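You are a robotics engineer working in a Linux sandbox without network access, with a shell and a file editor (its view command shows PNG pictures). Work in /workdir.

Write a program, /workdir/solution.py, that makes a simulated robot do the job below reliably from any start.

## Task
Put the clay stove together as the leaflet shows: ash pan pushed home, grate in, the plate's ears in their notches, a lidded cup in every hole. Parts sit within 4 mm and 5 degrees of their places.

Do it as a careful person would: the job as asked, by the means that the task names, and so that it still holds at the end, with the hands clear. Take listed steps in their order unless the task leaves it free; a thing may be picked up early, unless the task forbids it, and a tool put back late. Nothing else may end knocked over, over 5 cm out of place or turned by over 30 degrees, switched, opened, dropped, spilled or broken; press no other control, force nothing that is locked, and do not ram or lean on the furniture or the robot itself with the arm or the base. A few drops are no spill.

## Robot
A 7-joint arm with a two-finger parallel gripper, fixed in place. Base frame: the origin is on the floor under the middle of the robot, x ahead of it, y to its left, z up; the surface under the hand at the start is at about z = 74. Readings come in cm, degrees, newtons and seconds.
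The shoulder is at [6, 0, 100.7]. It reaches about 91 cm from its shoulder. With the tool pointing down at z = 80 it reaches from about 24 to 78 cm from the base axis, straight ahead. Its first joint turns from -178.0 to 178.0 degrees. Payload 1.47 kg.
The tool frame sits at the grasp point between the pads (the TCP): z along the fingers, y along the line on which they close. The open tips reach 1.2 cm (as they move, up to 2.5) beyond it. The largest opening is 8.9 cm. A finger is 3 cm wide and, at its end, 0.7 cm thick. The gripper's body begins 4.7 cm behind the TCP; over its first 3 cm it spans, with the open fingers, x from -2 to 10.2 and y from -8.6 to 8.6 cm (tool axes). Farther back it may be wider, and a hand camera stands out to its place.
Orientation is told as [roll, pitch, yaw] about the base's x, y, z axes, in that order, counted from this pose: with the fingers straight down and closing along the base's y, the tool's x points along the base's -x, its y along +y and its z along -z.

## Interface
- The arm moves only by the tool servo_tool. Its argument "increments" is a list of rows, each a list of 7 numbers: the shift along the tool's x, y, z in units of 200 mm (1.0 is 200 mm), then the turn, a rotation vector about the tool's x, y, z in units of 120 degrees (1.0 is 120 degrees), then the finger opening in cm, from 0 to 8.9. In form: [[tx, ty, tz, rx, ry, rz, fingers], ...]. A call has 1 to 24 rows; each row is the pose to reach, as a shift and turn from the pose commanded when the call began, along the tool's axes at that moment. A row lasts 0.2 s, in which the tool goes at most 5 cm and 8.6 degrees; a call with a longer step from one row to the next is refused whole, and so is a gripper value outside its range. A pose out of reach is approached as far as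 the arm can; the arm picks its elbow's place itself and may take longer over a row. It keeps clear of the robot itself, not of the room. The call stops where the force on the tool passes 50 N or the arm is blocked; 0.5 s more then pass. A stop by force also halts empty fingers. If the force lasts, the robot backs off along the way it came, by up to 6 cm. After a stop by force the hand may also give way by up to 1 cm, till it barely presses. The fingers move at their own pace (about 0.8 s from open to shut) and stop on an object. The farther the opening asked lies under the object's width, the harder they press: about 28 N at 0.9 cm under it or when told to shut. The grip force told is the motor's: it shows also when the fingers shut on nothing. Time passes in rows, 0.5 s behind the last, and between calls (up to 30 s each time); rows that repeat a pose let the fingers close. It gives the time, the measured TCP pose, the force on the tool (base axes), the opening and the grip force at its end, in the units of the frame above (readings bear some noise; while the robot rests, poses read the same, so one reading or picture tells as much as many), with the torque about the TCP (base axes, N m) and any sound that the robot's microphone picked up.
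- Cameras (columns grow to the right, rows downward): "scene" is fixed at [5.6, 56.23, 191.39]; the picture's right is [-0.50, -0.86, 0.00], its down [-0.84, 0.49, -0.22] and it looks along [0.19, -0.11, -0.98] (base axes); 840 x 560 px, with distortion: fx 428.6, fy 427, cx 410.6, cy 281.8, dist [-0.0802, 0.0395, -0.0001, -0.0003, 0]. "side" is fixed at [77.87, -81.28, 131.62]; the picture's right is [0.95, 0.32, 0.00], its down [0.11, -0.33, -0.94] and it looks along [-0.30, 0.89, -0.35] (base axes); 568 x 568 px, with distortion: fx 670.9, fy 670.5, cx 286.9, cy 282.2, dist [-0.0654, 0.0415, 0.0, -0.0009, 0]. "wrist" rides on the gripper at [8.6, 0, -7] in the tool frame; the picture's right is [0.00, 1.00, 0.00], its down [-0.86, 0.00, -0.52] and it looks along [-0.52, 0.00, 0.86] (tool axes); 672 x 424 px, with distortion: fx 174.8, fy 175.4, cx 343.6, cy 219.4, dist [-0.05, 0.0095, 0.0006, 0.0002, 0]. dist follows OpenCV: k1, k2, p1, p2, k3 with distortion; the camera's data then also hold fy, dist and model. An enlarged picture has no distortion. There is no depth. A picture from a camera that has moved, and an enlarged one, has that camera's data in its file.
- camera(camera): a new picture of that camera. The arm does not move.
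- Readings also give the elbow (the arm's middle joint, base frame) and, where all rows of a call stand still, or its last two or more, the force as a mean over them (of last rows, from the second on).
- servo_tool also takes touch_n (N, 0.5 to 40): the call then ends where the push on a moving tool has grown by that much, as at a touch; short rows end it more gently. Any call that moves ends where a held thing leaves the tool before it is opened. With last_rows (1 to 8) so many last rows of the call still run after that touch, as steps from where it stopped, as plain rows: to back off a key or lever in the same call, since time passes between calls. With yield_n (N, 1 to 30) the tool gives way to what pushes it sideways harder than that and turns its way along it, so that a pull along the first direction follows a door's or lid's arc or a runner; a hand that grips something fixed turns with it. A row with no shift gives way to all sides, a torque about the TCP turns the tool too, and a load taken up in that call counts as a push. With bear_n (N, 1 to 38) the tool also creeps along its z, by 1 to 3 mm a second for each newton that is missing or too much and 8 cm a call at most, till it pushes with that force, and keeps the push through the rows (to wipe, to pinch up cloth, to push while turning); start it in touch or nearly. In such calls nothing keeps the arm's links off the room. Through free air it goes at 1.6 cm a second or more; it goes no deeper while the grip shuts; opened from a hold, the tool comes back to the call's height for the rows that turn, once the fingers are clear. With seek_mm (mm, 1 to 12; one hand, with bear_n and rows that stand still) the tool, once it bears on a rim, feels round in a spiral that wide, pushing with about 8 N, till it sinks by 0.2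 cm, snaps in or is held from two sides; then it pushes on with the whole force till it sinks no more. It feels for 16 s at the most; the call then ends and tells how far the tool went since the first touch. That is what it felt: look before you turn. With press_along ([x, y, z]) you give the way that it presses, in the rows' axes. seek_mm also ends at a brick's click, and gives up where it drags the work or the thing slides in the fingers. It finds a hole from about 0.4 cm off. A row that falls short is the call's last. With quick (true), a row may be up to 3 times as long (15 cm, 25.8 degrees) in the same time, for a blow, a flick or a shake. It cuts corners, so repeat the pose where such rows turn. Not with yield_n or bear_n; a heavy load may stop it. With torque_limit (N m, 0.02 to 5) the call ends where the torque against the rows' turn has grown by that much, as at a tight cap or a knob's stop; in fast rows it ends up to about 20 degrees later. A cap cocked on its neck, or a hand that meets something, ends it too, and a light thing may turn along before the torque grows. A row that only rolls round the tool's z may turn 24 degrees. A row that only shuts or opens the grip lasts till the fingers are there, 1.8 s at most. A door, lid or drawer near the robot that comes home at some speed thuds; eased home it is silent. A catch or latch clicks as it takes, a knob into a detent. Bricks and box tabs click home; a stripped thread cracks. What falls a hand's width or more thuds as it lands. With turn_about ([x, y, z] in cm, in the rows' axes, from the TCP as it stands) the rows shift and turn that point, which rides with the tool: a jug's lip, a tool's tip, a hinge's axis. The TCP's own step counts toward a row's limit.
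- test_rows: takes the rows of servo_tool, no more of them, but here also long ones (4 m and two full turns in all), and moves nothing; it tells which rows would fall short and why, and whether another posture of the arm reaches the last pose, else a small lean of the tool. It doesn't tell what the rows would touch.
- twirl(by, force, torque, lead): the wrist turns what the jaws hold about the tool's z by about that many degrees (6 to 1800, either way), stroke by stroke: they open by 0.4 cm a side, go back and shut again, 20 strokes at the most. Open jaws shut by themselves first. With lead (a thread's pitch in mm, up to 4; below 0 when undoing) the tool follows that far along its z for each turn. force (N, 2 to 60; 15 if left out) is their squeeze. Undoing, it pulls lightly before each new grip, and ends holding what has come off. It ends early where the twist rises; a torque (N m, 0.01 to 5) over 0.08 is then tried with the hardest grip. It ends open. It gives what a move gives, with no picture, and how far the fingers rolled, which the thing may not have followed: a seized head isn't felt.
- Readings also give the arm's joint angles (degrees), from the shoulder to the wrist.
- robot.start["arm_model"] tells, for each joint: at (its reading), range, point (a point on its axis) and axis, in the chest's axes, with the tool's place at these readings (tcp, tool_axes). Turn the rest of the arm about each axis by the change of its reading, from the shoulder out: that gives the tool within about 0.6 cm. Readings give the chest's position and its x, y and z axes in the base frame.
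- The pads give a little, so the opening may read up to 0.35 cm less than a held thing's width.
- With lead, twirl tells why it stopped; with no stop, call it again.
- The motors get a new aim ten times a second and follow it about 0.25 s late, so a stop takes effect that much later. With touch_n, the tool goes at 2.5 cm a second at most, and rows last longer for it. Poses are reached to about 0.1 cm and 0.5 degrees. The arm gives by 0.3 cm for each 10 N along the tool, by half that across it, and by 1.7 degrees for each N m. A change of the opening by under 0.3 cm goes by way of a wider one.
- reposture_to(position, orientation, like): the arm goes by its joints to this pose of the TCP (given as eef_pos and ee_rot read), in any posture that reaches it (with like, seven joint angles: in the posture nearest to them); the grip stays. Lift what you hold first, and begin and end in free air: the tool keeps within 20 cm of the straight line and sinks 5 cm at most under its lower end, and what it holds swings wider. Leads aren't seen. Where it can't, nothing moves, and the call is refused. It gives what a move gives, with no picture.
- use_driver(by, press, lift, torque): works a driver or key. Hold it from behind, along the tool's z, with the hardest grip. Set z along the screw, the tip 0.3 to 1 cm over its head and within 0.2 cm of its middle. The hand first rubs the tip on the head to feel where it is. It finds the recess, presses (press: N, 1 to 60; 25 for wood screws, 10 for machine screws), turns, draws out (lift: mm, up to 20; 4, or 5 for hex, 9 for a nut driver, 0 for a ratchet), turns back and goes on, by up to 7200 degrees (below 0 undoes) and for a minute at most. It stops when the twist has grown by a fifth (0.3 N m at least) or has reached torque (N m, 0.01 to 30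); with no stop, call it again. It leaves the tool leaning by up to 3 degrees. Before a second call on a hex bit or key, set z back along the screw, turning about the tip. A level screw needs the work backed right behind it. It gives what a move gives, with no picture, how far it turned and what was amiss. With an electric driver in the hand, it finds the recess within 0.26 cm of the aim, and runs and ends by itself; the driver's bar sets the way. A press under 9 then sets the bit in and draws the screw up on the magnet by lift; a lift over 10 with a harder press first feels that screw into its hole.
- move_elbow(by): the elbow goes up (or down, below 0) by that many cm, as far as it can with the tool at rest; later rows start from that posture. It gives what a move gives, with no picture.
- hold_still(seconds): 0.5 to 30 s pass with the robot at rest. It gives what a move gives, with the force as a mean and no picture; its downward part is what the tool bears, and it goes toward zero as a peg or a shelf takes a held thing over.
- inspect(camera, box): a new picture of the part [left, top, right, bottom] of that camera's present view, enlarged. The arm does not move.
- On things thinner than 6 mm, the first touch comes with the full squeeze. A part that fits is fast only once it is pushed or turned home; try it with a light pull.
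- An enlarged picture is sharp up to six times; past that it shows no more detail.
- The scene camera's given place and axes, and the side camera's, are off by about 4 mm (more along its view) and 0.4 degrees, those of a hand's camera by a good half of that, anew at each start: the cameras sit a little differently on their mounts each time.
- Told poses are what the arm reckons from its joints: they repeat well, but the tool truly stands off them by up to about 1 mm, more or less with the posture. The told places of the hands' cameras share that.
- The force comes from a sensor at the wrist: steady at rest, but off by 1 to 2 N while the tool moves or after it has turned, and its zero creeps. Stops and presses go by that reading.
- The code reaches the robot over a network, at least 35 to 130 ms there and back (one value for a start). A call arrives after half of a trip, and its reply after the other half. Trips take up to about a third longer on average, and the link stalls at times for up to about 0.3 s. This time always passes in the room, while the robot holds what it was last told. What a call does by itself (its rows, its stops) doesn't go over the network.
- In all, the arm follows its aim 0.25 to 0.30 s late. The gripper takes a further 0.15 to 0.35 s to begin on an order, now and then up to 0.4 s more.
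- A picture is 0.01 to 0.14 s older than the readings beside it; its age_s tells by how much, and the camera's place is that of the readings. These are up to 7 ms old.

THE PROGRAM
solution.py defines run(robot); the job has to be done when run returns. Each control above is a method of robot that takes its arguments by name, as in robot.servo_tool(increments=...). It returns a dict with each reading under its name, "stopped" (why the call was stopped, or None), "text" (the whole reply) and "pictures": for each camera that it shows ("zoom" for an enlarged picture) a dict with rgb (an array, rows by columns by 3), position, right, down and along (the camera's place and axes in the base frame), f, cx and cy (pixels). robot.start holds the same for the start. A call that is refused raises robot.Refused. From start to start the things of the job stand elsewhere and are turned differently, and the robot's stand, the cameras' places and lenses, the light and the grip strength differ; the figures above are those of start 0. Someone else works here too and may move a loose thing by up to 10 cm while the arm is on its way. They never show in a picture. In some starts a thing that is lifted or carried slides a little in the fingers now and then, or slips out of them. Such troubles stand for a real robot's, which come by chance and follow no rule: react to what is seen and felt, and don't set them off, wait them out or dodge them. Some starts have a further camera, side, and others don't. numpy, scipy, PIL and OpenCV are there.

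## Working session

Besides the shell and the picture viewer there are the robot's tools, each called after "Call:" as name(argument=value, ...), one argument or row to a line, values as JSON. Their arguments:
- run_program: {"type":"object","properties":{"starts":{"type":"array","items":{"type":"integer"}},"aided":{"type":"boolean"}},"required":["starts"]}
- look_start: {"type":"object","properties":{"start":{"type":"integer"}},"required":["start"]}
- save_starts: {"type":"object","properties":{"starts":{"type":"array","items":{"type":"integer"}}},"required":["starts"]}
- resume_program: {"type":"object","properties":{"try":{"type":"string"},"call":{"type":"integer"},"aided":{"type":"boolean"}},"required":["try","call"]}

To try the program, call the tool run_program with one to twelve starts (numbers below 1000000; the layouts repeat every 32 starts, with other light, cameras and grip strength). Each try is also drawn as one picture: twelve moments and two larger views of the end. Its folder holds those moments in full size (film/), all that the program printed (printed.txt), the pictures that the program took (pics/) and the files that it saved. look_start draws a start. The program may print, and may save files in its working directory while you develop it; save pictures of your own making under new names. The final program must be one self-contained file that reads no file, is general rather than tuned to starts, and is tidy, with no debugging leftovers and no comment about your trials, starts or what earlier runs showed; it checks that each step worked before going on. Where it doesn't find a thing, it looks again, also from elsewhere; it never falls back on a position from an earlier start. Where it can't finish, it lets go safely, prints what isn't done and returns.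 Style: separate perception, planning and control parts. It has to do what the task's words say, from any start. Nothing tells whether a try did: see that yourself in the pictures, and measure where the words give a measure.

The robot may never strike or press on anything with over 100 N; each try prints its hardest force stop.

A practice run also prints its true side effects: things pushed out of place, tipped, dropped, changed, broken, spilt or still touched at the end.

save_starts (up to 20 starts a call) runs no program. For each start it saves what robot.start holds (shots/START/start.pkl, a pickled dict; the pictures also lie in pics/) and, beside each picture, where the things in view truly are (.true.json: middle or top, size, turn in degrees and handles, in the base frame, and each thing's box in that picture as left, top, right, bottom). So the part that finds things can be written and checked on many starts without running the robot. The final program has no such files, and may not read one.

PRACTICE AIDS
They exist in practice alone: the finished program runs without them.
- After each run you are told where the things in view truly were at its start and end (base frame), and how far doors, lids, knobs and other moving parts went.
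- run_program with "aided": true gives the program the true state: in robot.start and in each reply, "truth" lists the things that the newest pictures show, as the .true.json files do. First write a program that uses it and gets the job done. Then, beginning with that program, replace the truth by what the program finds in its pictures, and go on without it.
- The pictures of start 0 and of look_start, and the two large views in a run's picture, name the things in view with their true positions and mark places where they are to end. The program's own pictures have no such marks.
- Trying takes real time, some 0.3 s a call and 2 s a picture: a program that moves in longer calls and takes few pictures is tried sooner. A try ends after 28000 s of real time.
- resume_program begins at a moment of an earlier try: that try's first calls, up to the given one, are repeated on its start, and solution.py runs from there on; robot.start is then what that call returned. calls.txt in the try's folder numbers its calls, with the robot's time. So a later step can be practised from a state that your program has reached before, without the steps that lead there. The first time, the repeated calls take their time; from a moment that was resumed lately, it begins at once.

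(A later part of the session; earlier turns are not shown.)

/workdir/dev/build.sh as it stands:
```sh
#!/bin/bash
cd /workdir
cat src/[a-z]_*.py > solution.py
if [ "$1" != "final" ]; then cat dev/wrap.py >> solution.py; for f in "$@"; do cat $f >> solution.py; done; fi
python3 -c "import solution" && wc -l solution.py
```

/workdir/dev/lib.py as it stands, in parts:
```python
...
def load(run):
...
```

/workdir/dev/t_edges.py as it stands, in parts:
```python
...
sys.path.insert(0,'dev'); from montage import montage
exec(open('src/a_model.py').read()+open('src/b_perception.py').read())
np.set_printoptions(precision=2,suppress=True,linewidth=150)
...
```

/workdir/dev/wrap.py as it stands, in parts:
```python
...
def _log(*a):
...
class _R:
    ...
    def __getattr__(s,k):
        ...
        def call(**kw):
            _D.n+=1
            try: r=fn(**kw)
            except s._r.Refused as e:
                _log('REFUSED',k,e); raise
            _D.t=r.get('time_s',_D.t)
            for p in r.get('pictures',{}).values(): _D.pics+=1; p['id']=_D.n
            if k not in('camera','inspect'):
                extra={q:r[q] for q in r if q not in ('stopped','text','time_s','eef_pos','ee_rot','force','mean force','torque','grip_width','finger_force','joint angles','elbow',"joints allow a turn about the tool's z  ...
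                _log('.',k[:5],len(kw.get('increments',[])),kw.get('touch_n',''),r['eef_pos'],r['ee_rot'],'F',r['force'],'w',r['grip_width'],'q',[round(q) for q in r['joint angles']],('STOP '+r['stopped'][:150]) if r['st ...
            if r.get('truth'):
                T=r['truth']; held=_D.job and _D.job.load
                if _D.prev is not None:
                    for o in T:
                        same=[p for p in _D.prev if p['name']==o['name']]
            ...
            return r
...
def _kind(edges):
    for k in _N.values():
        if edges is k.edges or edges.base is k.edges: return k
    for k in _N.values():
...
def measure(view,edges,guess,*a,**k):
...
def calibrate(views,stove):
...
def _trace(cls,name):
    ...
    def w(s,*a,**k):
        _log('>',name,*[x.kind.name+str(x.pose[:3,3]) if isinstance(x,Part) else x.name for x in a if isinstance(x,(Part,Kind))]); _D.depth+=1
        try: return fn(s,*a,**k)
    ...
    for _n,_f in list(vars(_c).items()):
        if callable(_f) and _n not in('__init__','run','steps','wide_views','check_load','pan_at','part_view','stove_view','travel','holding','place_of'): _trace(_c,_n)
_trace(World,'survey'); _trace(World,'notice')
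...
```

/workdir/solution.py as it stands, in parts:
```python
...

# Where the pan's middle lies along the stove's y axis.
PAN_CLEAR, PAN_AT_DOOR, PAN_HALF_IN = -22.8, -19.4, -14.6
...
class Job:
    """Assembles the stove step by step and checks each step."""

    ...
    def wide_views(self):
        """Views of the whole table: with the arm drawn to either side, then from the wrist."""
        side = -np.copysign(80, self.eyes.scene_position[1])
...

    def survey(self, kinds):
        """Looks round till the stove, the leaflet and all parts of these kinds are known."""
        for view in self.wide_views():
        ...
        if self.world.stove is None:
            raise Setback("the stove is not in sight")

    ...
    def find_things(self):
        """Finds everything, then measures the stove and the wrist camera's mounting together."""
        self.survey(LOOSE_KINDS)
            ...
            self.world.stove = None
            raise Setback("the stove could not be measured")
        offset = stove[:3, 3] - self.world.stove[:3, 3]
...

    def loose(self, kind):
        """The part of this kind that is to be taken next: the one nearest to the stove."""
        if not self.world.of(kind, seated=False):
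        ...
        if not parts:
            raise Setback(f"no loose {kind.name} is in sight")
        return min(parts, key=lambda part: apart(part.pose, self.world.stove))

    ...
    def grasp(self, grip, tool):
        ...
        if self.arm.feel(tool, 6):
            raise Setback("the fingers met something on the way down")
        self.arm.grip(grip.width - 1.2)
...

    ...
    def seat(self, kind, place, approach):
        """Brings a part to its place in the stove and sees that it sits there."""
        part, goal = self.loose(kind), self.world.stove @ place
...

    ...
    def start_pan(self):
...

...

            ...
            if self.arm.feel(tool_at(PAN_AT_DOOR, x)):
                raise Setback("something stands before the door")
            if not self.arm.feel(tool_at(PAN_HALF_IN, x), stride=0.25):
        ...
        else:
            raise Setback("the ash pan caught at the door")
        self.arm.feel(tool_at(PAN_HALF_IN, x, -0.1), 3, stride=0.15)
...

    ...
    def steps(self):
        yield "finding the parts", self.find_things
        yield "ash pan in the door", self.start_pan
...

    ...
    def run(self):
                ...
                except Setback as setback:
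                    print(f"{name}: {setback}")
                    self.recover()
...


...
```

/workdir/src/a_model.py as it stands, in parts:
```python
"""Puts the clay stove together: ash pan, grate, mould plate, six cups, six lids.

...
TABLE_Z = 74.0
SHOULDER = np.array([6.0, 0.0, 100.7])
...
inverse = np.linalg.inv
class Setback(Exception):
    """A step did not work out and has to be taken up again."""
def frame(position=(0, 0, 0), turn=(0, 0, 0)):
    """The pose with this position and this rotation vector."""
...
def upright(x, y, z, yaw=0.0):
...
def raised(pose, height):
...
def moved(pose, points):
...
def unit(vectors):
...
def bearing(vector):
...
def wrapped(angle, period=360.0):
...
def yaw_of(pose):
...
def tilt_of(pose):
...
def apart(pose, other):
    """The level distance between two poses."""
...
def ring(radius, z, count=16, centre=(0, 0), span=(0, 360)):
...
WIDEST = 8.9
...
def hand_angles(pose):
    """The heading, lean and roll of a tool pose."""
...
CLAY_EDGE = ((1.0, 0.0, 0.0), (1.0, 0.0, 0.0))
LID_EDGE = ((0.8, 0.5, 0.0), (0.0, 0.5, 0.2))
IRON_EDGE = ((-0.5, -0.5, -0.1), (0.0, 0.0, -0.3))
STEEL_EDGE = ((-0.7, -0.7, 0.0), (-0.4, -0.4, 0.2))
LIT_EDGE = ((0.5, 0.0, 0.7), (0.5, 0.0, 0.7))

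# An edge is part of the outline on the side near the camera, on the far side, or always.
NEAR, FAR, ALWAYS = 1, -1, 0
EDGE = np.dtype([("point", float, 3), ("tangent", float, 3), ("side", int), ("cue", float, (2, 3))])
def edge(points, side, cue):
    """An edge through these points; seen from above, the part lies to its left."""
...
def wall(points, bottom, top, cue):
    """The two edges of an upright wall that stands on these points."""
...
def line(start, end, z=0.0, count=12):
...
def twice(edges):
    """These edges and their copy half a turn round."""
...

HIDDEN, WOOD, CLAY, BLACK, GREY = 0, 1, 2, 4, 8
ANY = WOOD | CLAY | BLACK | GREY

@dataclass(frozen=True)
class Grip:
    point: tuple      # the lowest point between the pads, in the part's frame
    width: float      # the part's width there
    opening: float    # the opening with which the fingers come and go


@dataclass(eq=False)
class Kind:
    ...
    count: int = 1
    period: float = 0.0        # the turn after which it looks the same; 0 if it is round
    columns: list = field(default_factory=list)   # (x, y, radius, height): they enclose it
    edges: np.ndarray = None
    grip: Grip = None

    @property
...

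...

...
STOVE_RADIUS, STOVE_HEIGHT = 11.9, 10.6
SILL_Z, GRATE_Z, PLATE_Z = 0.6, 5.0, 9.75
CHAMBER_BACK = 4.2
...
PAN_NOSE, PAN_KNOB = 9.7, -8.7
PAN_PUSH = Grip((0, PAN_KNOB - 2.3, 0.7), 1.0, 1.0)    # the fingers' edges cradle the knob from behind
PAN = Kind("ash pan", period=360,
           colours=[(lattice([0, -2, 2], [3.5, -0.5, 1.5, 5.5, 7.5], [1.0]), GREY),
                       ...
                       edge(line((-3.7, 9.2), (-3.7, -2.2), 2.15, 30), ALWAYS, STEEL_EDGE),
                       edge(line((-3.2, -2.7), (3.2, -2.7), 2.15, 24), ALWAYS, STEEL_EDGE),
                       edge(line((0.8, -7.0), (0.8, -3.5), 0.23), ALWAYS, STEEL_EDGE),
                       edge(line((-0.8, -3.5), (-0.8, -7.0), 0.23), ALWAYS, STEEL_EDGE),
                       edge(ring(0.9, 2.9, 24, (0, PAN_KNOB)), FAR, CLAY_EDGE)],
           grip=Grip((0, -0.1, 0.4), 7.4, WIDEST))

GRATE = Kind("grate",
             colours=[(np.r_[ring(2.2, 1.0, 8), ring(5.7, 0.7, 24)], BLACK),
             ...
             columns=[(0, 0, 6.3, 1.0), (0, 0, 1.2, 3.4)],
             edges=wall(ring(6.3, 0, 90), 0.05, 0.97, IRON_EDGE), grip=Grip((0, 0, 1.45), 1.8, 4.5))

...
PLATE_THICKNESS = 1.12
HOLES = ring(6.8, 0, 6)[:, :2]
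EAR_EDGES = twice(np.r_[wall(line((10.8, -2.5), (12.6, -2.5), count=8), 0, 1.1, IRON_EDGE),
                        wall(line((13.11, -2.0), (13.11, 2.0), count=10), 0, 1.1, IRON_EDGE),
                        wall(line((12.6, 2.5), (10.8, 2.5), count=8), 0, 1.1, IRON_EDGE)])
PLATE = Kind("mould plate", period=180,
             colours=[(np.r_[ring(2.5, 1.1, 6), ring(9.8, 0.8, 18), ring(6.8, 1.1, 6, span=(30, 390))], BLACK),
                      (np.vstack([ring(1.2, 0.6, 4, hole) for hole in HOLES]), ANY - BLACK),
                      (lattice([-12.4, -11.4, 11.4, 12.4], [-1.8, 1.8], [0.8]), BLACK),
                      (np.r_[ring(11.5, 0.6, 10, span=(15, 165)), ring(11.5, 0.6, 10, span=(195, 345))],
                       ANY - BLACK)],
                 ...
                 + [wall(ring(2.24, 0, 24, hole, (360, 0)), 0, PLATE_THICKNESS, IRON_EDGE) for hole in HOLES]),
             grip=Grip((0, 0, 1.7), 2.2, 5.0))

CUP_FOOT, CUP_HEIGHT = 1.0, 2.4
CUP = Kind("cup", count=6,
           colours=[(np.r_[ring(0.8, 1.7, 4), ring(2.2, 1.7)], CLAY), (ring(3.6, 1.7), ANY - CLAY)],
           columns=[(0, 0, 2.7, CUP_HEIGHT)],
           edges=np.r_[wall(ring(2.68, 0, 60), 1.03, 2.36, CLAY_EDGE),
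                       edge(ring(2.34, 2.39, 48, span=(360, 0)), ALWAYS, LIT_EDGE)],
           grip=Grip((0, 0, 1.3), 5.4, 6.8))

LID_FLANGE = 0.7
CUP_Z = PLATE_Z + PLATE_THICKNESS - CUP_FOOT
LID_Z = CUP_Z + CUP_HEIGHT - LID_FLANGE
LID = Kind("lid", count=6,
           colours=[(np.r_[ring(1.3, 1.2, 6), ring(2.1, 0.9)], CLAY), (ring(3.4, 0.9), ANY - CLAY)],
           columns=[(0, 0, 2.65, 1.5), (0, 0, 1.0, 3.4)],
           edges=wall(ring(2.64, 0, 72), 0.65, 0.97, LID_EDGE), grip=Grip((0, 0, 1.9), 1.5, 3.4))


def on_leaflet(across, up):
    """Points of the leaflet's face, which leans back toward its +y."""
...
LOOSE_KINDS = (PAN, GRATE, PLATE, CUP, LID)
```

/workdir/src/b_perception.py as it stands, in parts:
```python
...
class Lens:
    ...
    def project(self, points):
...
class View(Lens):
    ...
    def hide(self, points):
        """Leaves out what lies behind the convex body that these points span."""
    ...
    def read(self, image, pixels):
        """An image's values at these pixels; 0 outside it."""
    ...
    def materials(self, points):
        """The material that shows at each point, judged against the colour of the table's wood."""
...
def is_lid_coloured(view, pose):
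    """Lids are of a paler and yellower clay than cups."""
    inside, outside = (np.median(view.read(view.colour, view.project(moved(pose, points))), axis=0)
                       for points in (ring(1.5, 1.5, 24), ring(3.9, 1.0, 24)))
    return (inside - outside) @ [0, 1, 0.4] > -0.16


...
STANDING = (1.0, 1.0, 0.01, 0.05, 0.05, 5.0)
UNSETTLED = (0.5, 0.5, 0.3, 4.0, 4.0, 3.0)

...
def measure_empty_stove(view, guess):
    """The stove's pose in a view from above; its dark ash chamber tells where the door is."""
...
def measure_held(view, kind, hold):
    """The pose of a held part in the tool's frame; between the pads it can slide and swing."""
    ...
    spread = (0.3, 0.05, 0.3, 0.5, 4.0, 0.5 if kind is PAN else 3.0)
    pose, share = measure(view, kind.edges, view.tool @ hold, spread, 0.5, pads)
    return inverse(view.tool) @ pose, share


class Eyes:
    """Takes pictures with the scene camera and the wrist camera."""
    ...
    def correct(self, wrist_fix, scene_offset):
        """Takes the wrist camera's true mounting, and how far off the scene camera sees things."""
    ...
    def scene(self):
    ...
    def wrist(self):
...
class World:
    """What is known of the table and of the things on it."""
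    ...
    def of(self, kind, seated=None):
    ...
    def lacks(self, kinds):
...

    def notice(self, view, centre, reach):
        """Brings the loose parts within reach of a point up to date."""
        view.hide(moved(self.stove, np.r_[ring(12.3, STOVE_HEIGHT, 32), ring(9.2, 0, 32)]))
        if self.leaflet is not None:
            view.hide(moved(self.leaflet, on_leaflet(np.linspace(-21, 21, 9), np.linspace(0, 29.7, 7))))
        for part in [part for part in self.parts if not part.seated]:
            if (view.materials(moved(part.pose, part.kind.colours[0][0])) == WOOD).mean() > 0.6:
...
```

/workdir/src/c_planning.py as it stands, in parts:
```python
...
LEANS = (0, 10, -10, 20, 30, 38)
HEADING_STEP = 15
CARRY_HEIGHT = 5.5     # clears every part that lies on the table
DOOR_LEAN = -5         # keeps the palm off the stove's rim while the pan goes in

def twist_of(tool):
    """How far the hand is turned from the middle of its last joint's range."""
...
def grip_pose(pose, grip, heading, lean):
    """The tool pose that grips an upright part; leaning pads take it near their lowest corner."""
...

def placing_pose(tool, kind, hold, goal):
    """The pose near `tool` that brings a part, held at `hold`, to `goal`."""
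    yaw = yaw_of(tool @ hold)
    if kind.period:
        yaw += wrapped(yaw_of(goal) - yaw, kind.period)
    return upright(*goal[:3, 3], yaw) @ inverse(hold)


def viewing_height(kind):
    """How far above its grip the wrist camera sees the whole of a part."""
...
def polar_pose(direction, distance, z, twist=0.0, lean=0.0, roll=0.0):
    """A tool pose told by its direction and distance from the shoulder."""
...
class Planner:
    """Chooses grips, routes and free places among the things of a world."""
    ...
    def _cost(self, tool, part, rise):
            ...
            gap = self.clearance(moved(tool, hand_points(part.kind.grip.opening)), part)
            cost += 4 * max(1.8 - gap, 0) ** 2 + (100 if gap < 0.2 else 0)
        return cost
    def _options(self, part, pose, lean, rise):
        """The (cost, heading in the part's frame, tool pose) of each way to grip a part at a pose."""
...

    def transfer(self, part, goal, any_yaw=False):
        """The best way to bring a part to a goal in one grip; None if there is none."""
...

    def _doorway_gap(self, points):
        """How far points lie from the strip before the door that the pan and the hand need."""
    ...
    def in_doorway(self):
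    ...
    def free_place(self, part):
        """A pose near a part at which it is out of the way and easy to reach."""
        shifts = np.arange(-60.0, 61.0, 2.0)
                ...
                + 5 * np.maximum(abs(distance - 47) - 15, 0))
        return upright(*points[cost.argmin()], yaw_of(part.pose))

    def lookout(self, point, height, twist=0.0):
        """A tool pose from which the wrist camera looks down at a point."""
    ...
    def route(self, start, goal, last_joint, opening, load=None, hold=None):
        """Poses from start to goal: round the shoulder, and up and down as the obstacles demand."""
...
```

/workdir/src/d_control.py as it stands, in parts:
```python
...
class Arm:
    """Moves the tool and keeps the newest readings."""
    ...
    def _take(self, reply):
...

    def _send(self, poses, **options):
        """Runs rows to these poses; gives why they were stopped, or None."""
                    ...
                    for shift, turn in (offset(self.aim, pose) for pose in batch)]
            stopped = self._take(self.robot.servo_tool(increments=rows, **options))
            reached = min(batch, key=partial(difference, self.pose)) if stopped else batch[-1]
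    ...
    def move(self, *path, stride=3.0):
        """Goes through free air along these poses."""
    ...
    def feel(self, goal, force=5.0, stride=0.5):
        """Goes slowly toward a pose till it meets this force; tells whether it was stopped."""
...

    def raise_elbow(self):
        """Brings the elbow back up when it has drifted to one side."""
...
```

View /workdir/view/m.jpg

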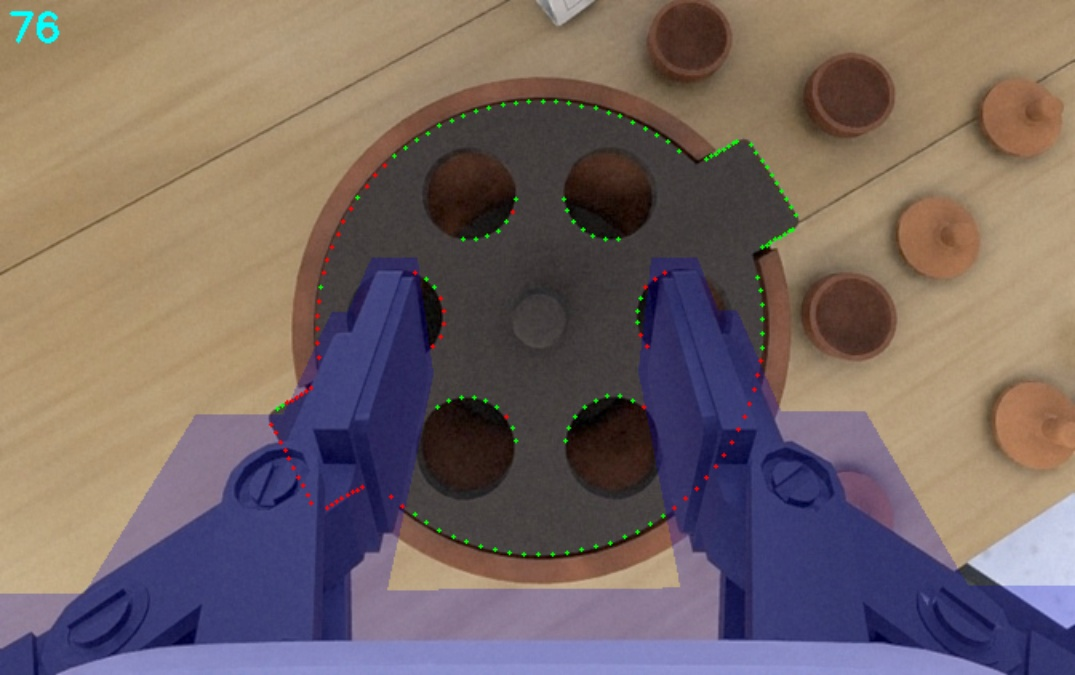

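```bash
cd /workdir; cp -r src dev/src_v1; python3 - <<'E'
import re
def sub(f,a,b,n=1):
    s=open(f).read(); assert s.count(a)>=1,(f,a); open(f,'w').write(s.replace(a,b) if n==0 else s.replace(a,b,n))
A='src/a_model.py'
sub(A,'''LIT_EDGE = ((0.5, 0.0, 0.7), (0.5, 0.0, 0.7))
''','''LIT_EDGE = ((0.5, 0.0, 0.7), (0.5, 0.0, 0.7))
TOP_EDGE = ((0.0, 0.3, 0.7), (0.0, 0.0, 0.6))
HOLE_EDGE = ((-0.5, -0.5, 0.3), (0.0, 0.0, 0.5))
''')
sub(A,'HIDDEN, WOOD, CLAY, BLACK, GREY = 0, 1, 2, 4, 8','WOOD, CLAY, BLACK, GREY = 1, 2, 4, 8')
sub(A,'''    edges: np.ndarray = None
''','''    edges: np.ndarray = None
    seated_edges: np.ndarray = None               # the edges that show once it is in the stove
''')
sub(A,'''PAN = Kind("ash pan"''','''HANDLE_EDGES = np.r_[edge(line((0.8, -7.0), (0.8, -3.5), 0.23), ALWAYS, STEEL_EDGE),
                     edge(line((-0.8, -3.5), (-0.8, -7.0), 0.23), ALWAYS, STEEL_EDGE),
                     edge(line((-3.2, -2.7), (3.2, -2.7), 2.15, 24), ALWAYS, STEEL_EDGE),
                     edge(ring(0.9, 2.9, 24, (0, PAN_KNOB)), FAR, CLAY_EDGE)]
PAN = Kind("ash pan"''')
sub(A,'''                       edge(line((-3.2, -2.7), (3.2, -2.7), 2.15, 24), ALWAYS, STEEL_EDGE),
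                       edge(line((0.8, -7.0), (0.8, -3.5), 0.23), ALWAYS, STEEL_EDGE),
                       edge(line((-0.8, -3.5), (-0.8, -7.0), 0.23), ALWAYS, STEEL_EDGE),
                       edge(ring(0.9, 2.9, 24, (0, PAN_KNOB)), FAR, CLAY_EDGE)],
           grip=''','''                       HANDLE_EDGES],
           seated_edges=HANDLE_EDGES, grip=''')
sub(A,'''GRATE = Kind("grate",''','''GRATE_EDGES = wall(ring(6.3, 0, 90), 0.05, 0.97, IRON_EDGE)
GRATE = Kind("grate",''')
sub(A,'edges=wall(ring(6.3, 0, 90), 0.05, 0.97, IRON_EDGE), grip','edges=GRATE_EDGES, seated_edges=GRATE_EDGES, grip')
sub(A,'''             grip=Grip((0, 0, 1.7), 2.2, 5.0))''','''             seated_edges=np.concatenate(
                 [twice(edge(ring(10.48, PLATE_THICKNESS, 40, span=(18, 162)), ALWAYS, TOP_EDGE)), EAR_EDGES]
                 + [edge(ring(2.26, PLATE_THICKNESS, 24, hole, (360, 0)), FAR, HOLE_EDGE) for hole in HOLES]),
             grip=Grip((0, 0, 1.7), 2.2, 5.0))''')
sub(A,'''CUP_FOOT, CUP_HEIGHT = 1.0, 2.4
''','''CUP_HEIGHT = 2.4
CUP_IN_PLATE, LID_ON_CUP = 0.17, 1.76     # how far each lies above the part that bears it
CUP_EDGES = np.r_[wall(ring(2.68, 0, 60), 1.03, 2.36, CLAY_EDGE),
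                  edge(ring(2.34, 2.39, 48, span=(360, 0)), ALWAYS, LIT_EDGE)]
''')
sub(A,'''           edges=np.r_[wall(ring(2.68, 0, 60), 1.03, 2.36, CLAY_EDGE),
                       edge(ring(2.34, 2.39, 48, span=(360, 0)), ALWAYS, LIT_EDGE)],
           grip=''','''           edges=CUP_EDGES, seated_edges=CUP_EDGES, grip=''')
sub(A,'''LID_FLANGE = 0.7
CUP_Z = PLATE_Z + PLATE_THICKNESS - CUP_FOOT
LID_Z = CUP_Z + CUP_HEIGHT - LID_FLANGE
''','')
sub(A,'''0.65, 0.97, LID_EDGE), grip''','''0.65, 0.97, LID_EDGE),
           seated_edges=edge(ring(2.655, 0.98, 72), ALWAYS, TOP_EDGE), grip''')

B='src/b_perception.py'
sub(B,'''    inside, outside = (np.median(view.read(view.colour, view.project(moved(pose, points))), axis=0)
                       for points in (ring(1.5, 1.5, 24), ring(3.9, 1.0, 24)))
    return (inside - outside) @ [0, 1, 0.4] > -0.16
''','''    def colour(points, material):
        colours = view.read(view.colour, view.project(points))
        shown = view.materials(points) == material
        return np.median(colours[shown] if shown.any() else colours, axis=0)

    inside, outside = colour(moved(pose, ring(1.5, 1.5, 24)), CLAY), colour(moved(pose, ring(3.9, 1.0, 24)), WOOD)
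    return (inside - outside) @ [0, 1, 0.4] > -0.16
''')
sub(B,'''    pose, share = measure(view, kind.edges, view.tool @ hold, spread, 0.5, pads)
    return inverse(view.tool) @ pose, share
''','''    fits = []
    for swing, sink, slide in product((0, -10, 10), (0, 0.7), (0, -0.7, 0.7)):
        guess = pads @ frame((slide, 0, sink), (0, swing, 0)) @ inverse(pads) @ view.tool @ hold
        fits.append(measure(view, kind.edges, guess, spread, 0.5, pads))
        if fits[-1][1] > 0.6:
            break
    pose, share = max(fits, key=lambda fit: fit[1])
    return inverse(view.tool) @ pose, share
''')
sub(B,'''    def notice(self, view, centre, reach):
        """Brings the loose parts within reach of a point up to date."""
        view.hide(moved(self.stove, np.r_[ring(12.3, STOVE_HEIGHT, 32), ring(9.2, 0, 32)]))
        if self.leaflet is not None:
            view.hide(moved(self.leaflet, on_leaflet(np.linspace(-21, 21, 9), np.linspace(0, 29.7, 7))))
''','''    def table_only(self, view):
        """Leaves out of a view what the stove and the leaflet cover."""
        view.hide(moved(self.stove, np.r_[ring(12.3, STOVE_HEIGHT, 32), ring(9.2, 0, 32)]))
        if self.leaflet is not None:
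            view.hide(moved(self.leaflet, on_leaflet(np.linspace(-21, 21, 9), np.linspace(0, 29.7, 7))))
        return view

    def notice(self, view, centre, reach):
        """Brings the loose parts within reach of a point up to date."""
        self.table_only(view)
''')

C='src/c_planning.py'
sub(C,'''def placing_pose(tool, kind, hold, goal):
    """The pose near `tool` that brings a part, held at `hold`, to `goal`."""
    yaw = yaw_of(tool @ hold)
    if kind.period:
        yaw += wrapped(yaw_of(goal) - yaw, kind.period)
    return upright(*goal[:3, 3], yaw) @ inverse(hold)
''','''def squared(hold, grip):
    """A part's pose in the tool's frame once the pads have centred it and squared it to their faces."""
    axis, point = hold[:3, 2], moved(hold, grip.point)
    turn = np.degrees(np.cross(axis, unit(axis * [1, 0, 1])))
    return frame(point * [1, 0, 1], turn) @ frame(-point) @ hold
''')
sub(C,'''@dataclass
class Transfer:
    """How the hand is turned to take a part, and where it stands to put it down."""
    heading: float
    lean: float
    release: np.ndarray
''','''@dataclass
class Place:
    """Where a part is to be put; it may be turned by any multiple of `period`."""
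    pose: np.ndarray
    period: int = HEADING_STEP
    approach: float = CARRY_HEIGHT     # it is lowered from this height
''')
s=open(C).read()
a=s.index('    def transfer(self'); b=s.index('    def _doorway_gap')
s=s[:a]+'''    def grip_for(self, part, place):
        """The best tool pose to take a part that is to go to a place; None if one grip won't do."""
        best, least = None, np.inf
        for lean in LEANS:
            if abs(lean) / 8 < least:
                picks = self._options(part, part.pose, lean, viewing_height(part.kind))
                for pick, put in product(picks, self._options(part, place.pose, lean, place.approach)):
                    cost = (pick[0] + put[0] + abs(lean) / 8
                            + abs(twist_of(pick[2]) - twist_of(put[2])) / 360)
                    if cost < least and put[0] < CLASH and (pick[1] - put[1]) % place.period == 0:
                        best, least = pick[2], cost
        return best

    def door_grip(self, pan):
        """The tool pose to take the pan for the door, with the camera over its handle; or None."""
        tool = grip_pose(pan.pose, PAN.grip, yaw_of(pan.pose) - 90, DOOR_LEAN)
        return tool if self._cost(tool, pan, viewing_height(PAN)) < CLASH else None

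    def turned_for(self, part, hold, place, tool):
        """Of the poses that a place allows, the one to which a held part is brought most easily."""
        def cost(pose):
            release = pose @ inverse(hold)
            return self._cost(release, part, place.approach) + abs(twist_of(release) - twist_of(tool)) / 360

        return min((place.pose @ upright(0, 0, 0, yaw) for yaw in range(0, 360, place.period)), key=cost)

'''+s[b:]
s=s.replace('(100 if gap < 0.2 else 0)','(CLASH if gap < 0.2 else 0)').replace('''DOOR_LEAN = -5 ''','''CLASH = 100            # the cost of a pose in which the hand may touch something
DOOR_LEAN = -5 ''')
s=s.replace('''        """A pose near a part at which it is out of the way and easy to reach."""''','''        """A place near a part at which it is out of the way and easy to reach."""''').replace('return upright(*points[cost.argmin()], yaw_of(part.pose))','return Place(upright(*points[cost.argmin()], yaw_of(part.pose)))')
open(C,'w').write(s)

D='src/d_control.py'
s=open(D).read()
s=s[:s.index('    def raise_elbow')]+'''    def is_wound_up(self):
        """Whether the first and third joints have drifted against each other."""
        return abs(self.joints[2]) > 55

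    def unwind(self):
        """Takes the posture with the elbow straight up; this needs free air all round."""
        like = [bearing(self.pose[:3, 3] - SHOULDER), 0, 0, self.joints[3], 0, *self.joints[5:]]
        heading, lean, roll = hand_angles(self.pose)
        self._call(self.robot.reposture_to, position=self.pose[:3, 3].tolist(),
                   orientation=[roll, lean, wrapped(heading + 180)], like=like)
        self.aim = self.pose


class Handler:
    """Takes parts and puts them down, and looks and feels whether that worked."""

    def __init__(self, arm, eyes, world, planner):
        self.arm, self.eyes, self.world, self.planner = arm, eyes, world, planner
        self.load = None    # the part in the fingers
        self.hold = None    # its pose in the tool's frame

    def _follow_route(self, goal):
        opening = self.load.kind.grip.width if self.load else self.arm.fingers
        self.arm.move(*self.planner.route(self.arm.aim, goal, self.arm.joints[-1], opening, self.load, self.hold))

    def travel(self, goal):
        if self.load is None and self.arm.is_wound_up():
            self._follow_route(polar_pose(bearing(self.arm.pose[:3, 3] - SHOULDER), 44, TABLE_Z + 36))
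            self.arm.unwind()
        self._follow_route(goal)
        self.check_load()

    def is_holding(self):
        return self.load is not None and self.arm.opening > self.load.kind.grip.width - 0.7

    def check_load(self):
        if self.load and not self.is_holding():
            raise Setback(f"the {self.load.kind.name} slipped out")

    def close_up(self, kind, pose):
        return self.eyes.close_up(moved(pose, kind.hull * [1.15, 1.15, 1] + np.sign(kind.hull) * [1, 1, 0]))

    # ---- Taking ----

    def pick(self, part, plan):
        """Takes a part with the tool pose that `plan(part)` gives for its present place."""
        grip = part.kind.grip
        heading, lean, _ = hand_angles(self.hover(part, plan))
        pose = self.locate(part)
        if part.kind.period:
            heading += yaw_of(pose) - yaw_of(part.pose)
        part.pose = pose
        self.grasp(grip, grip_pose(pose, grip, heading, lean))
        self.load, self.hold = part, squared(inverse(self.arm.pose) @ pose, grip)
        self.draw_clear()

    def hover(self, part, plan):
        """Brings the hand over a part, following it if it has been moved; gives the pose to grip it."""
        self.arm.fingers = part.kind.grip.opening
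        for _ in range(4):
            tool, expected = plan(part), part.pose
            if tool is None:
                raise Setback(f"the {part.kind.name} is out of reach")
            self.travel(raised(tool, viewing_height(part.kind)))
            self.world.notice(self.eyes.wrist(), expected[:2, 3], 20)
            if part not in self.world.parts:
                break
            turn = wrapped(yaw_of(part.pose) - yaw_of(expected), part.kind.period or 1)
            if apart(part.pose, expected) < 2.0 and abs(turn) < 10:
                return frame(part.pose[:3, 3], (0, 0, turn)) @ frame(-expected[:3, 3]) @ tool
        raise Setback(f"the {part.kind.name} is no longer where it was")

    def locate(self, part):
        """The exact pose of a part that lies under the hand."""
        view = self.close_up(part.kind, part.pose)
        if part.pose[2, 3] < TABLE_Z + 1:
            pose, share = measure(self.world.table_only(view), part.kind.edges, part.pose, STANDING, 0.7)
        else:
            pose, share = measure(view, part.kind.seated_edges, part.pose, UNSETTLED)
        if share < 0.5:
            self.world.parts.remove(part)
            raise Setback(f"the {part.kind.name} could not be measured")
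        return pose

    def grasp(self, grip, tool):
        """Comes down round a part and closes the fingers on it."""
        self.arm.move(raised(tool, 3.6), stride=2.0)
        if self.arm.feel(tool, 6):
            raise Setback("the fingers met something on the way down")
        self.arm.grip(grip.width - 1.3)
        if abs(self.arm.opening - grip.width) > 0.4:
            raise Setback("the fingers did not close on the part")

    def draw_clear(self):
        """Draws the load out from under the stove's rim, if it lies there."""
        pose, centre = self.arm.aim @ self.hold, self.world.stove[:3, 3]
        nearest = np.linalg.norm((moved(pose, self.load.kind.hull) - centre)[:, :2], axis=1).min()
        if pose[2, 3] < TABLE_Z + 3 and nearest < STOVE_RADIUS + 0.4:
            outward = unit((pose[:3, 3] - centre) * [1, 1, 0]) * (STOVE_RADIUS + 0.8 - nearest)
            if self.arm.feel(frame(outward + [0, 0, 0.2]) @ self.arm.aim, 12):
                raise Setback(f"the {self.load.kind.name} is caught under the stove")

    # ---- Putting ----

    def look_at_load(self):
        """Sees how the load lies in the fingers."""
        self.check_load()
        kind = self.load.kind
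        hold, share = measure_held(self.close_up(kind, self.arm.pose @ self.hold), kind, self.hold)
        if share > 0.4:
            self.hold = hold

    def put(self, place):
        """Carries the load to a place, lowers it till it rests there, and lets go."""
        goal = self.planner.turned_for(self.load, self.hold, place, self.arm.aim)
        self.travel(raised(goal @ inverse(self.hold), place.approach))
        for nudge in [(0, 0, 0), (0, 0, 0), *ring(0.2, 0, 4)]:
            self.look_at_load()
            release = frame(nudge) @ goal @ inverse(self.hold)
            self.arm.move(raised(release, place.approach))
            touched = (self.arm.feel(raised(release, 1.3), 4)
                       or self.arm.feel(raised(release, -0.8), 8, stride=0.18))
            self.check_load()
            if not touched:
                raise Setback(f"nothing bears the {self.load.kind.name}")
            if self.arm.pose[2, 3] - release[2, 3] < 0.35:
                return self.let_go()
            self.arm.move(raised(release, place.approach), stride=1.0)
        raise Setback(f"the {self.load.kind.name} did not go down")

    def let_go(self):
        """Opens the fingers and rises to where the part is in full view."""
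        part, self.load = self.load, None
        part.pose = self.arm.pose @ self.hold
        self.arm.grip(part.kind.grip.opening)
        self.arm.move(raised(self.arm.aim, viewing_height(part.kind)), stride=2.0)

    def set_down(self, place):
        """Puts the load on the table."""
        part = self.load
        self.put(place)
        part.pose = upright(*part.pose[:2, 3], TABLE_Z, yaw_of(part.pose))

    def shift(self, part, place):
        """Moves a part to another place on the table."""
        self.pick(part, partial(self.planner.grip_for, place=place))
        self.set_down(place)

    def free_hand(self):
        """Sets down what the fingers still hold, or opens them, and lifts the hand."""
        if self.is_holding():
            self.draw_clear()
            self.load.pose = self.arm.pose @ self.hold
            return self.set_down(self.planner.free_place(self.load))
        if self.load:
            self.world.parts.remove(self.load)
            self.load = None
        self.arm.grip(max(self.arm.fingers, self.arm.opening + 1.3))
        self.arm.move(raised(self.arm.aim, 6), stride=1.5)
'''
s=s.replace('''    def _send(self, poses''','''    def _call(self, control, **arguments):
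        try:
            return self._take(control(**arguments))
        except self.robot.Refused as refusal:
            raise Setback(f"the robot refused a move: {refusal}") from refusal

    def _send(self, poses''').replace('self._take(self.robot.servo_tool(increments=rows, **options))','self._call(self.robot.servo_tool, increments=rows, **options)')
open(D,'w').write(s)
E
cat > src/e_job.py <<'E'


# ======================================================================================
# The job
# ======================================================================================

# Where the pan's middle lies along the stove's y axis.
PAN_CLEAR, PAN_AT_DOOR, PAN_HALF_IN = -22.8, -19.4, -14.6
PAN_HOME = CHAMBER_BACK - PAN_NOSE
ATTEMPTS = 7


def sits_at(kind, pose, goal):
    """Whether a part is as near to its place as a part that is properly seated."""
    middle = (0, 0, 1.0)
    shift = np.linalg.norm(moved(pose, middle) - moved(goal, middle))
    turn = wrapped(yaw_of(pose) - yaw_of(goal), kind.period or 1)
    return shift < 0.33 and abs(turn) < 3.5 and tilt_of(pose) < (3.5 if kind is LID else 2.2)


class Job:
    """Assembles the stove step by step and checks each step."""

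    def __init__(self, robot):
        self.arm = Arm(robot)
        self.eyes = Eyes(robot, self.arm)
        self.world = World(SHOULDER[:2])
        self.planner = Planner(self.world)
        self.hand = Handler(self.arm, self.eyes, self.world, self.planner)

    # ---- Finding things ----

    def wide_views(self):
        """Views of the whole table: with the arm drawn to either side, then from the wrist."""
        side = -np.copysign(80, self.eyes.scene_position[1])
        for direction in (side, -side):
            self.hand.travel(polar_pose(direction, 32, TABLE_Z + 34))
            yield self.eyes.scene()
        for direction in np.linspace(-side, side, 5):
            self.hand.travel(polar_pose(direction, 48, TABLE_Z + 34, lean=25))
            yield self.eyes.wrist()

    def survey(self, kinds):
        """Looks round till the stove, the leaflet and all parts of these kinds are known."""
        for view in self.wide_views():
            self.world.survey(view)
            if not self.world.lacks(kinds):
                return
        if self.world.stove is None:
            raise Setback("the stove is not in sight")

    def stove_view(self, height, twist=0.0):
        """A close view of the stove from this height above it."""
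        self.arm.fingers = WIDEST
        self.hand.travel(self.planner.lookout(moved(self.world.stove, (0, 0, STOVE_HEIGHT)), height, twist))
        return self.eyes.close_up(moved(self.world.stove, ring(STOVE_RADIUS + 2.5, STOVE_HEIGHT)))

    def find_things(self):
        """Finds everything, then measures the stove and the wrist camera's mounting together."""
        self.survey(LOOSE_KINDS)
        views = [self.stove_view(height, twist) for height, twist in ((16, 0), (11, -100), (9, 0), (11, 100))]
        fix, stove, share = calibrate(views, measure_empty_stove(views[0], self.world.stove)[0])
        if share < 0.45:
            self.world.stove = None
            raise Setback("the stove could not be measured")
        error = stove[:3, 3] - self.world.stove[:3, 3]
        self.eyes.correct(fix, error)
        self.world.shift(error)
        self.world.stove = stove

    def loose(self, kind):
        """The part of this kind that is to be taken next: the one nearest to the stove."""
        if not self.world.of(kind, seated=False):
            self.survey([kind])
        parts = self.world.of(kind, seated=False)
        if not parts:
            raise Setback(f"no loose {kind.name} is in sight")
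        return min(parts, key=lambda part: apart(part.pose, self.world.stove))

    # ---- The ash pan ----

    def pan_at(self, y, x=0.0, lift=0.0):
        return self.world.stove @ upright(x, y, SILL_Z + lift)

    def fit_pan(self):
        pan = self.loose(PAN)
        for part in self.planner.in_doorway():
            self.hand.shift(part, self.planner.free_place(part))
        x, y, _ = moved(inverse(self.world.stove) @ pan.pose, (0, PAN_NOSE, 0))
        if abs(x) > 0.7 or y < PAN_AT_DOOR + PAN_NOSE + 2.5:
            self.start_pan(pan)
        self.push_pan_home(pan)

    def start_pan(self, pan):
        """Slides the pan's nose into the door and lets go."""
        hand = self.hand
        if self.planner.door_grip(pan) is None:
            hand.shift(pan, Place(self.pan_at(PAN_CLEAR, lift=-SILL_Z), PAN.period))
        hand.pick(pan, self.planner.door_grip)

        def tool_at(y, x=0.0, lift=0.3):
            return self.pan_at(y, x, lift) @ inverse(hand.hold)

        hand.travel(tool_at(PAN_CLEAR, lift=3.5))
        for x in (0, 0, 0.17, -0.17, 0.34, -0.34):
            hand.look_at_load()
            if self.arm.feel(tool_at(PAN_AT_DOOR, x)):
                raise Setback("something stands before the door")
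            if not self.arm.feel(tool_at(PAN_HALF_IN, x), stride=0.25):
                self.arm.feel(tool_at(PAN_HALF_IN, x, -0.1), 3, stride=0.15)
                return hand.let_go()
            hand.check_load()
            self.arm.move(tool_at(PAN_AT_DOOR, x), tool_at(PAN_CLEAR, lift=1.5), stride=0.6)
        raise Setback("the ash pan caught at the door")

    def push_pan_home(self, pan):
        """Pushes the pan by its knob till it meets the back of the chamber."""
        def behind(pose, gap):
            return grip_pose(pose @ upright(0, -gap, 0), PAN_PUSH, yaw_of(self.world.stove) - 90, 0)

        def look(pose):
            self.arm.fingers = WIDEST
            self.hand.travel(raised(behind(pose, -1.0), 9))
            view = self.world.table_only(self.hand.close_up(PAN, pose))
            pan.pose, share = measure(view, PAN.seated_edges, pose, SLIDING)
            if share < 0.4:
                raise Setback("the ash pan's handle is not in sight")

        look(pan.pose)
        self.arm.fingers = PAN_PUSH.opening
        self.arm.move(raised(behind(pan.pose, 1.0), 4.0), stride=1.5)
        if self.arm.feel(raised(behind(pan.pose, 1.0), 0.3)):
            raise Setback("the fingers met something on the way down")
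        home = self.pan_at(PAN_HOME)
        stopped = self.arm.feel(behind(home, 0.8), 10) or self.arm.feel(behind(home, -0.8), 5, stride=0.1)
        short = moved(inverse(home), behind(home, 0)[:3, 3])[1] - moved(inverse(home), self.arm.pose[:3, 3])[1]
        pan.pose = self.pan_at(PAN_HOME - short)
        self.arm.move(behind(pan.pose, 1.0), raised(behind(pan.pose, 1.5), 5), stride=1.5)
        look(pan.pose)
        if not (stopped and sits_at(PAN, pan.pose, home)):
            raise Setback("the ash pan is not home")
        pan.seated = True

    # ---- The parts that go in from above ----

    def seat(self, kind, goal, approach=3.5):
        """Brings a part to its place in the stove and sees that it sits there."""
        part, place = self.loose(kind), Place(goal, kind.period or HEADING_STEP, approach)
        if self.planner.grip_for(part, place) is None:
            self.hand.shift(part, self.planner.free_place(part))
        self.hand.pick(part, partial(self.planner.grip_for, place=place))
        self.hand.put(place)
        part.pose, share = measure(self.hand.close_up(kind, part.pose), kind.seated_edges, part.pose, UNSETTLED)
        if share < 0.45 or not sits_at(kind, part.pose, goal):
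            raise Setback(f"the {kind.name} does not sit properly")
        part.pose, part.seated = upright(*part.pose[:2, 3], goal[2, 3], yaw_of(part.pose)), True

    def open_place(self, kind, goals):
        """Of the goals at which no part of this kind sits yet, the farthest from the robot."""
        taken = self.world.of(kind, seated=True)
        return max((goal for goal in goals if all(apart(goal, part.pose) > 2 for part in taken)),
                   key=partial(apart, frame(SHOULDER)))

    def fit_grate(self):
        self.seat(GRATE, raised(self.world.stove, GRATE_Z), approach=6.5)

    def fit_plate(self):
        self.seat(PLATE, raised(self.world.stove, PLATE_Z))

    def fit_cup(self):
        plate = self.world.of(PLATE)[0].pose
        self.seat(CUP, self.open_place(CUP, [plate @ upright(*hole, CUP_IN_PLATE) for hole in HOLES]))

    def fit_lid(self):
        cups = self.world.of(CUP, seated=True)
        self.seat(LID, self.open_place(LID, [raised(cup.pose, LID_ON_CUP) for cup in cups]))

    # ---- The whole ----

    def recover(self):
        """Frees the hand and sees how things lie around it."""
        self.hand.free_hand()
        if self.world.stove is not None:
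            self.world.notice(self.eyes.wrist(), self.arm.pose[:2, 3], 20)

    def attempt(self, name, step):
        """Tries a step till it works; tells whether it did."""
        for number in range(ATTEMPTS):
            try:
                if number:
                    self.recover()
                step()
                return True
            except Setback as setback:
                print(f"{name}: {setback}")
        return False

    def run(self):
        steps = ([("finding the parts", self.find_things), ("ash pan", self.fit_pan),
                  ("grate", self.fit_grate), ("mould plate", self.fit_plate)]
                 + [(f"cup {number + 1}", self.fit_cup) for number in range(CUP.count)]
                 + [(f"lid {number + 1}", self.fit_lid) for number in range(LID.count)])
        while steps and self.attempt(*steps[0]):
            steps.pop(0)
        if steps:
            self.attempt("letting go", self.hand.free_hand)
            print("Not done:", ", ".join(name for name, _ in steps))
        else:
            self.stove_view(16)
            print("The stove is put together.")


def run(robot):
    Job(robot).run()
E
python3 - <<'E'
f='/workdir/src/b_perception.py'; s=open(f).read()
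s=s.replace("UNSETTLED = (0.5,","SLIDING = (0.4, 0.6, 0.1, 1.5, 0.05, 2.0)\nUNSETTLED = (0.5,"); open(f,'w').write(s)
f='/workdir/dev/wrap.py'; s=open(f).read()
s=s.replace("if edges is k.edges or edges.base is k.edges: return k","if edges is k.edges or edges is k.seated_edges: return k")
s=s.replace("'holding','place_of')","'is_holding','close_up','_follow_route','open_place','attempt','grasp','locate','look_at_load','let_go','loose','hover')")
s=s.replace("if k=='move_elbow' or 'short' in r['text']","if 'short' in r['text']")
s=s.replace("_log('>',name,*[x","(_log if cls is not World else lambda *a:0)('>',name,*[x")
open(f,'w').write(s)
E
grep -n "period: float" src/a_model.py; sed -i 's/period: float = 0.0        #/period: int = 0            #/' src/a_model.py; dev/build.sh
```

```text
196:    period: float = 0.0        # the turn after which it looks the same; 0 if it is round
1475 solution.py
```

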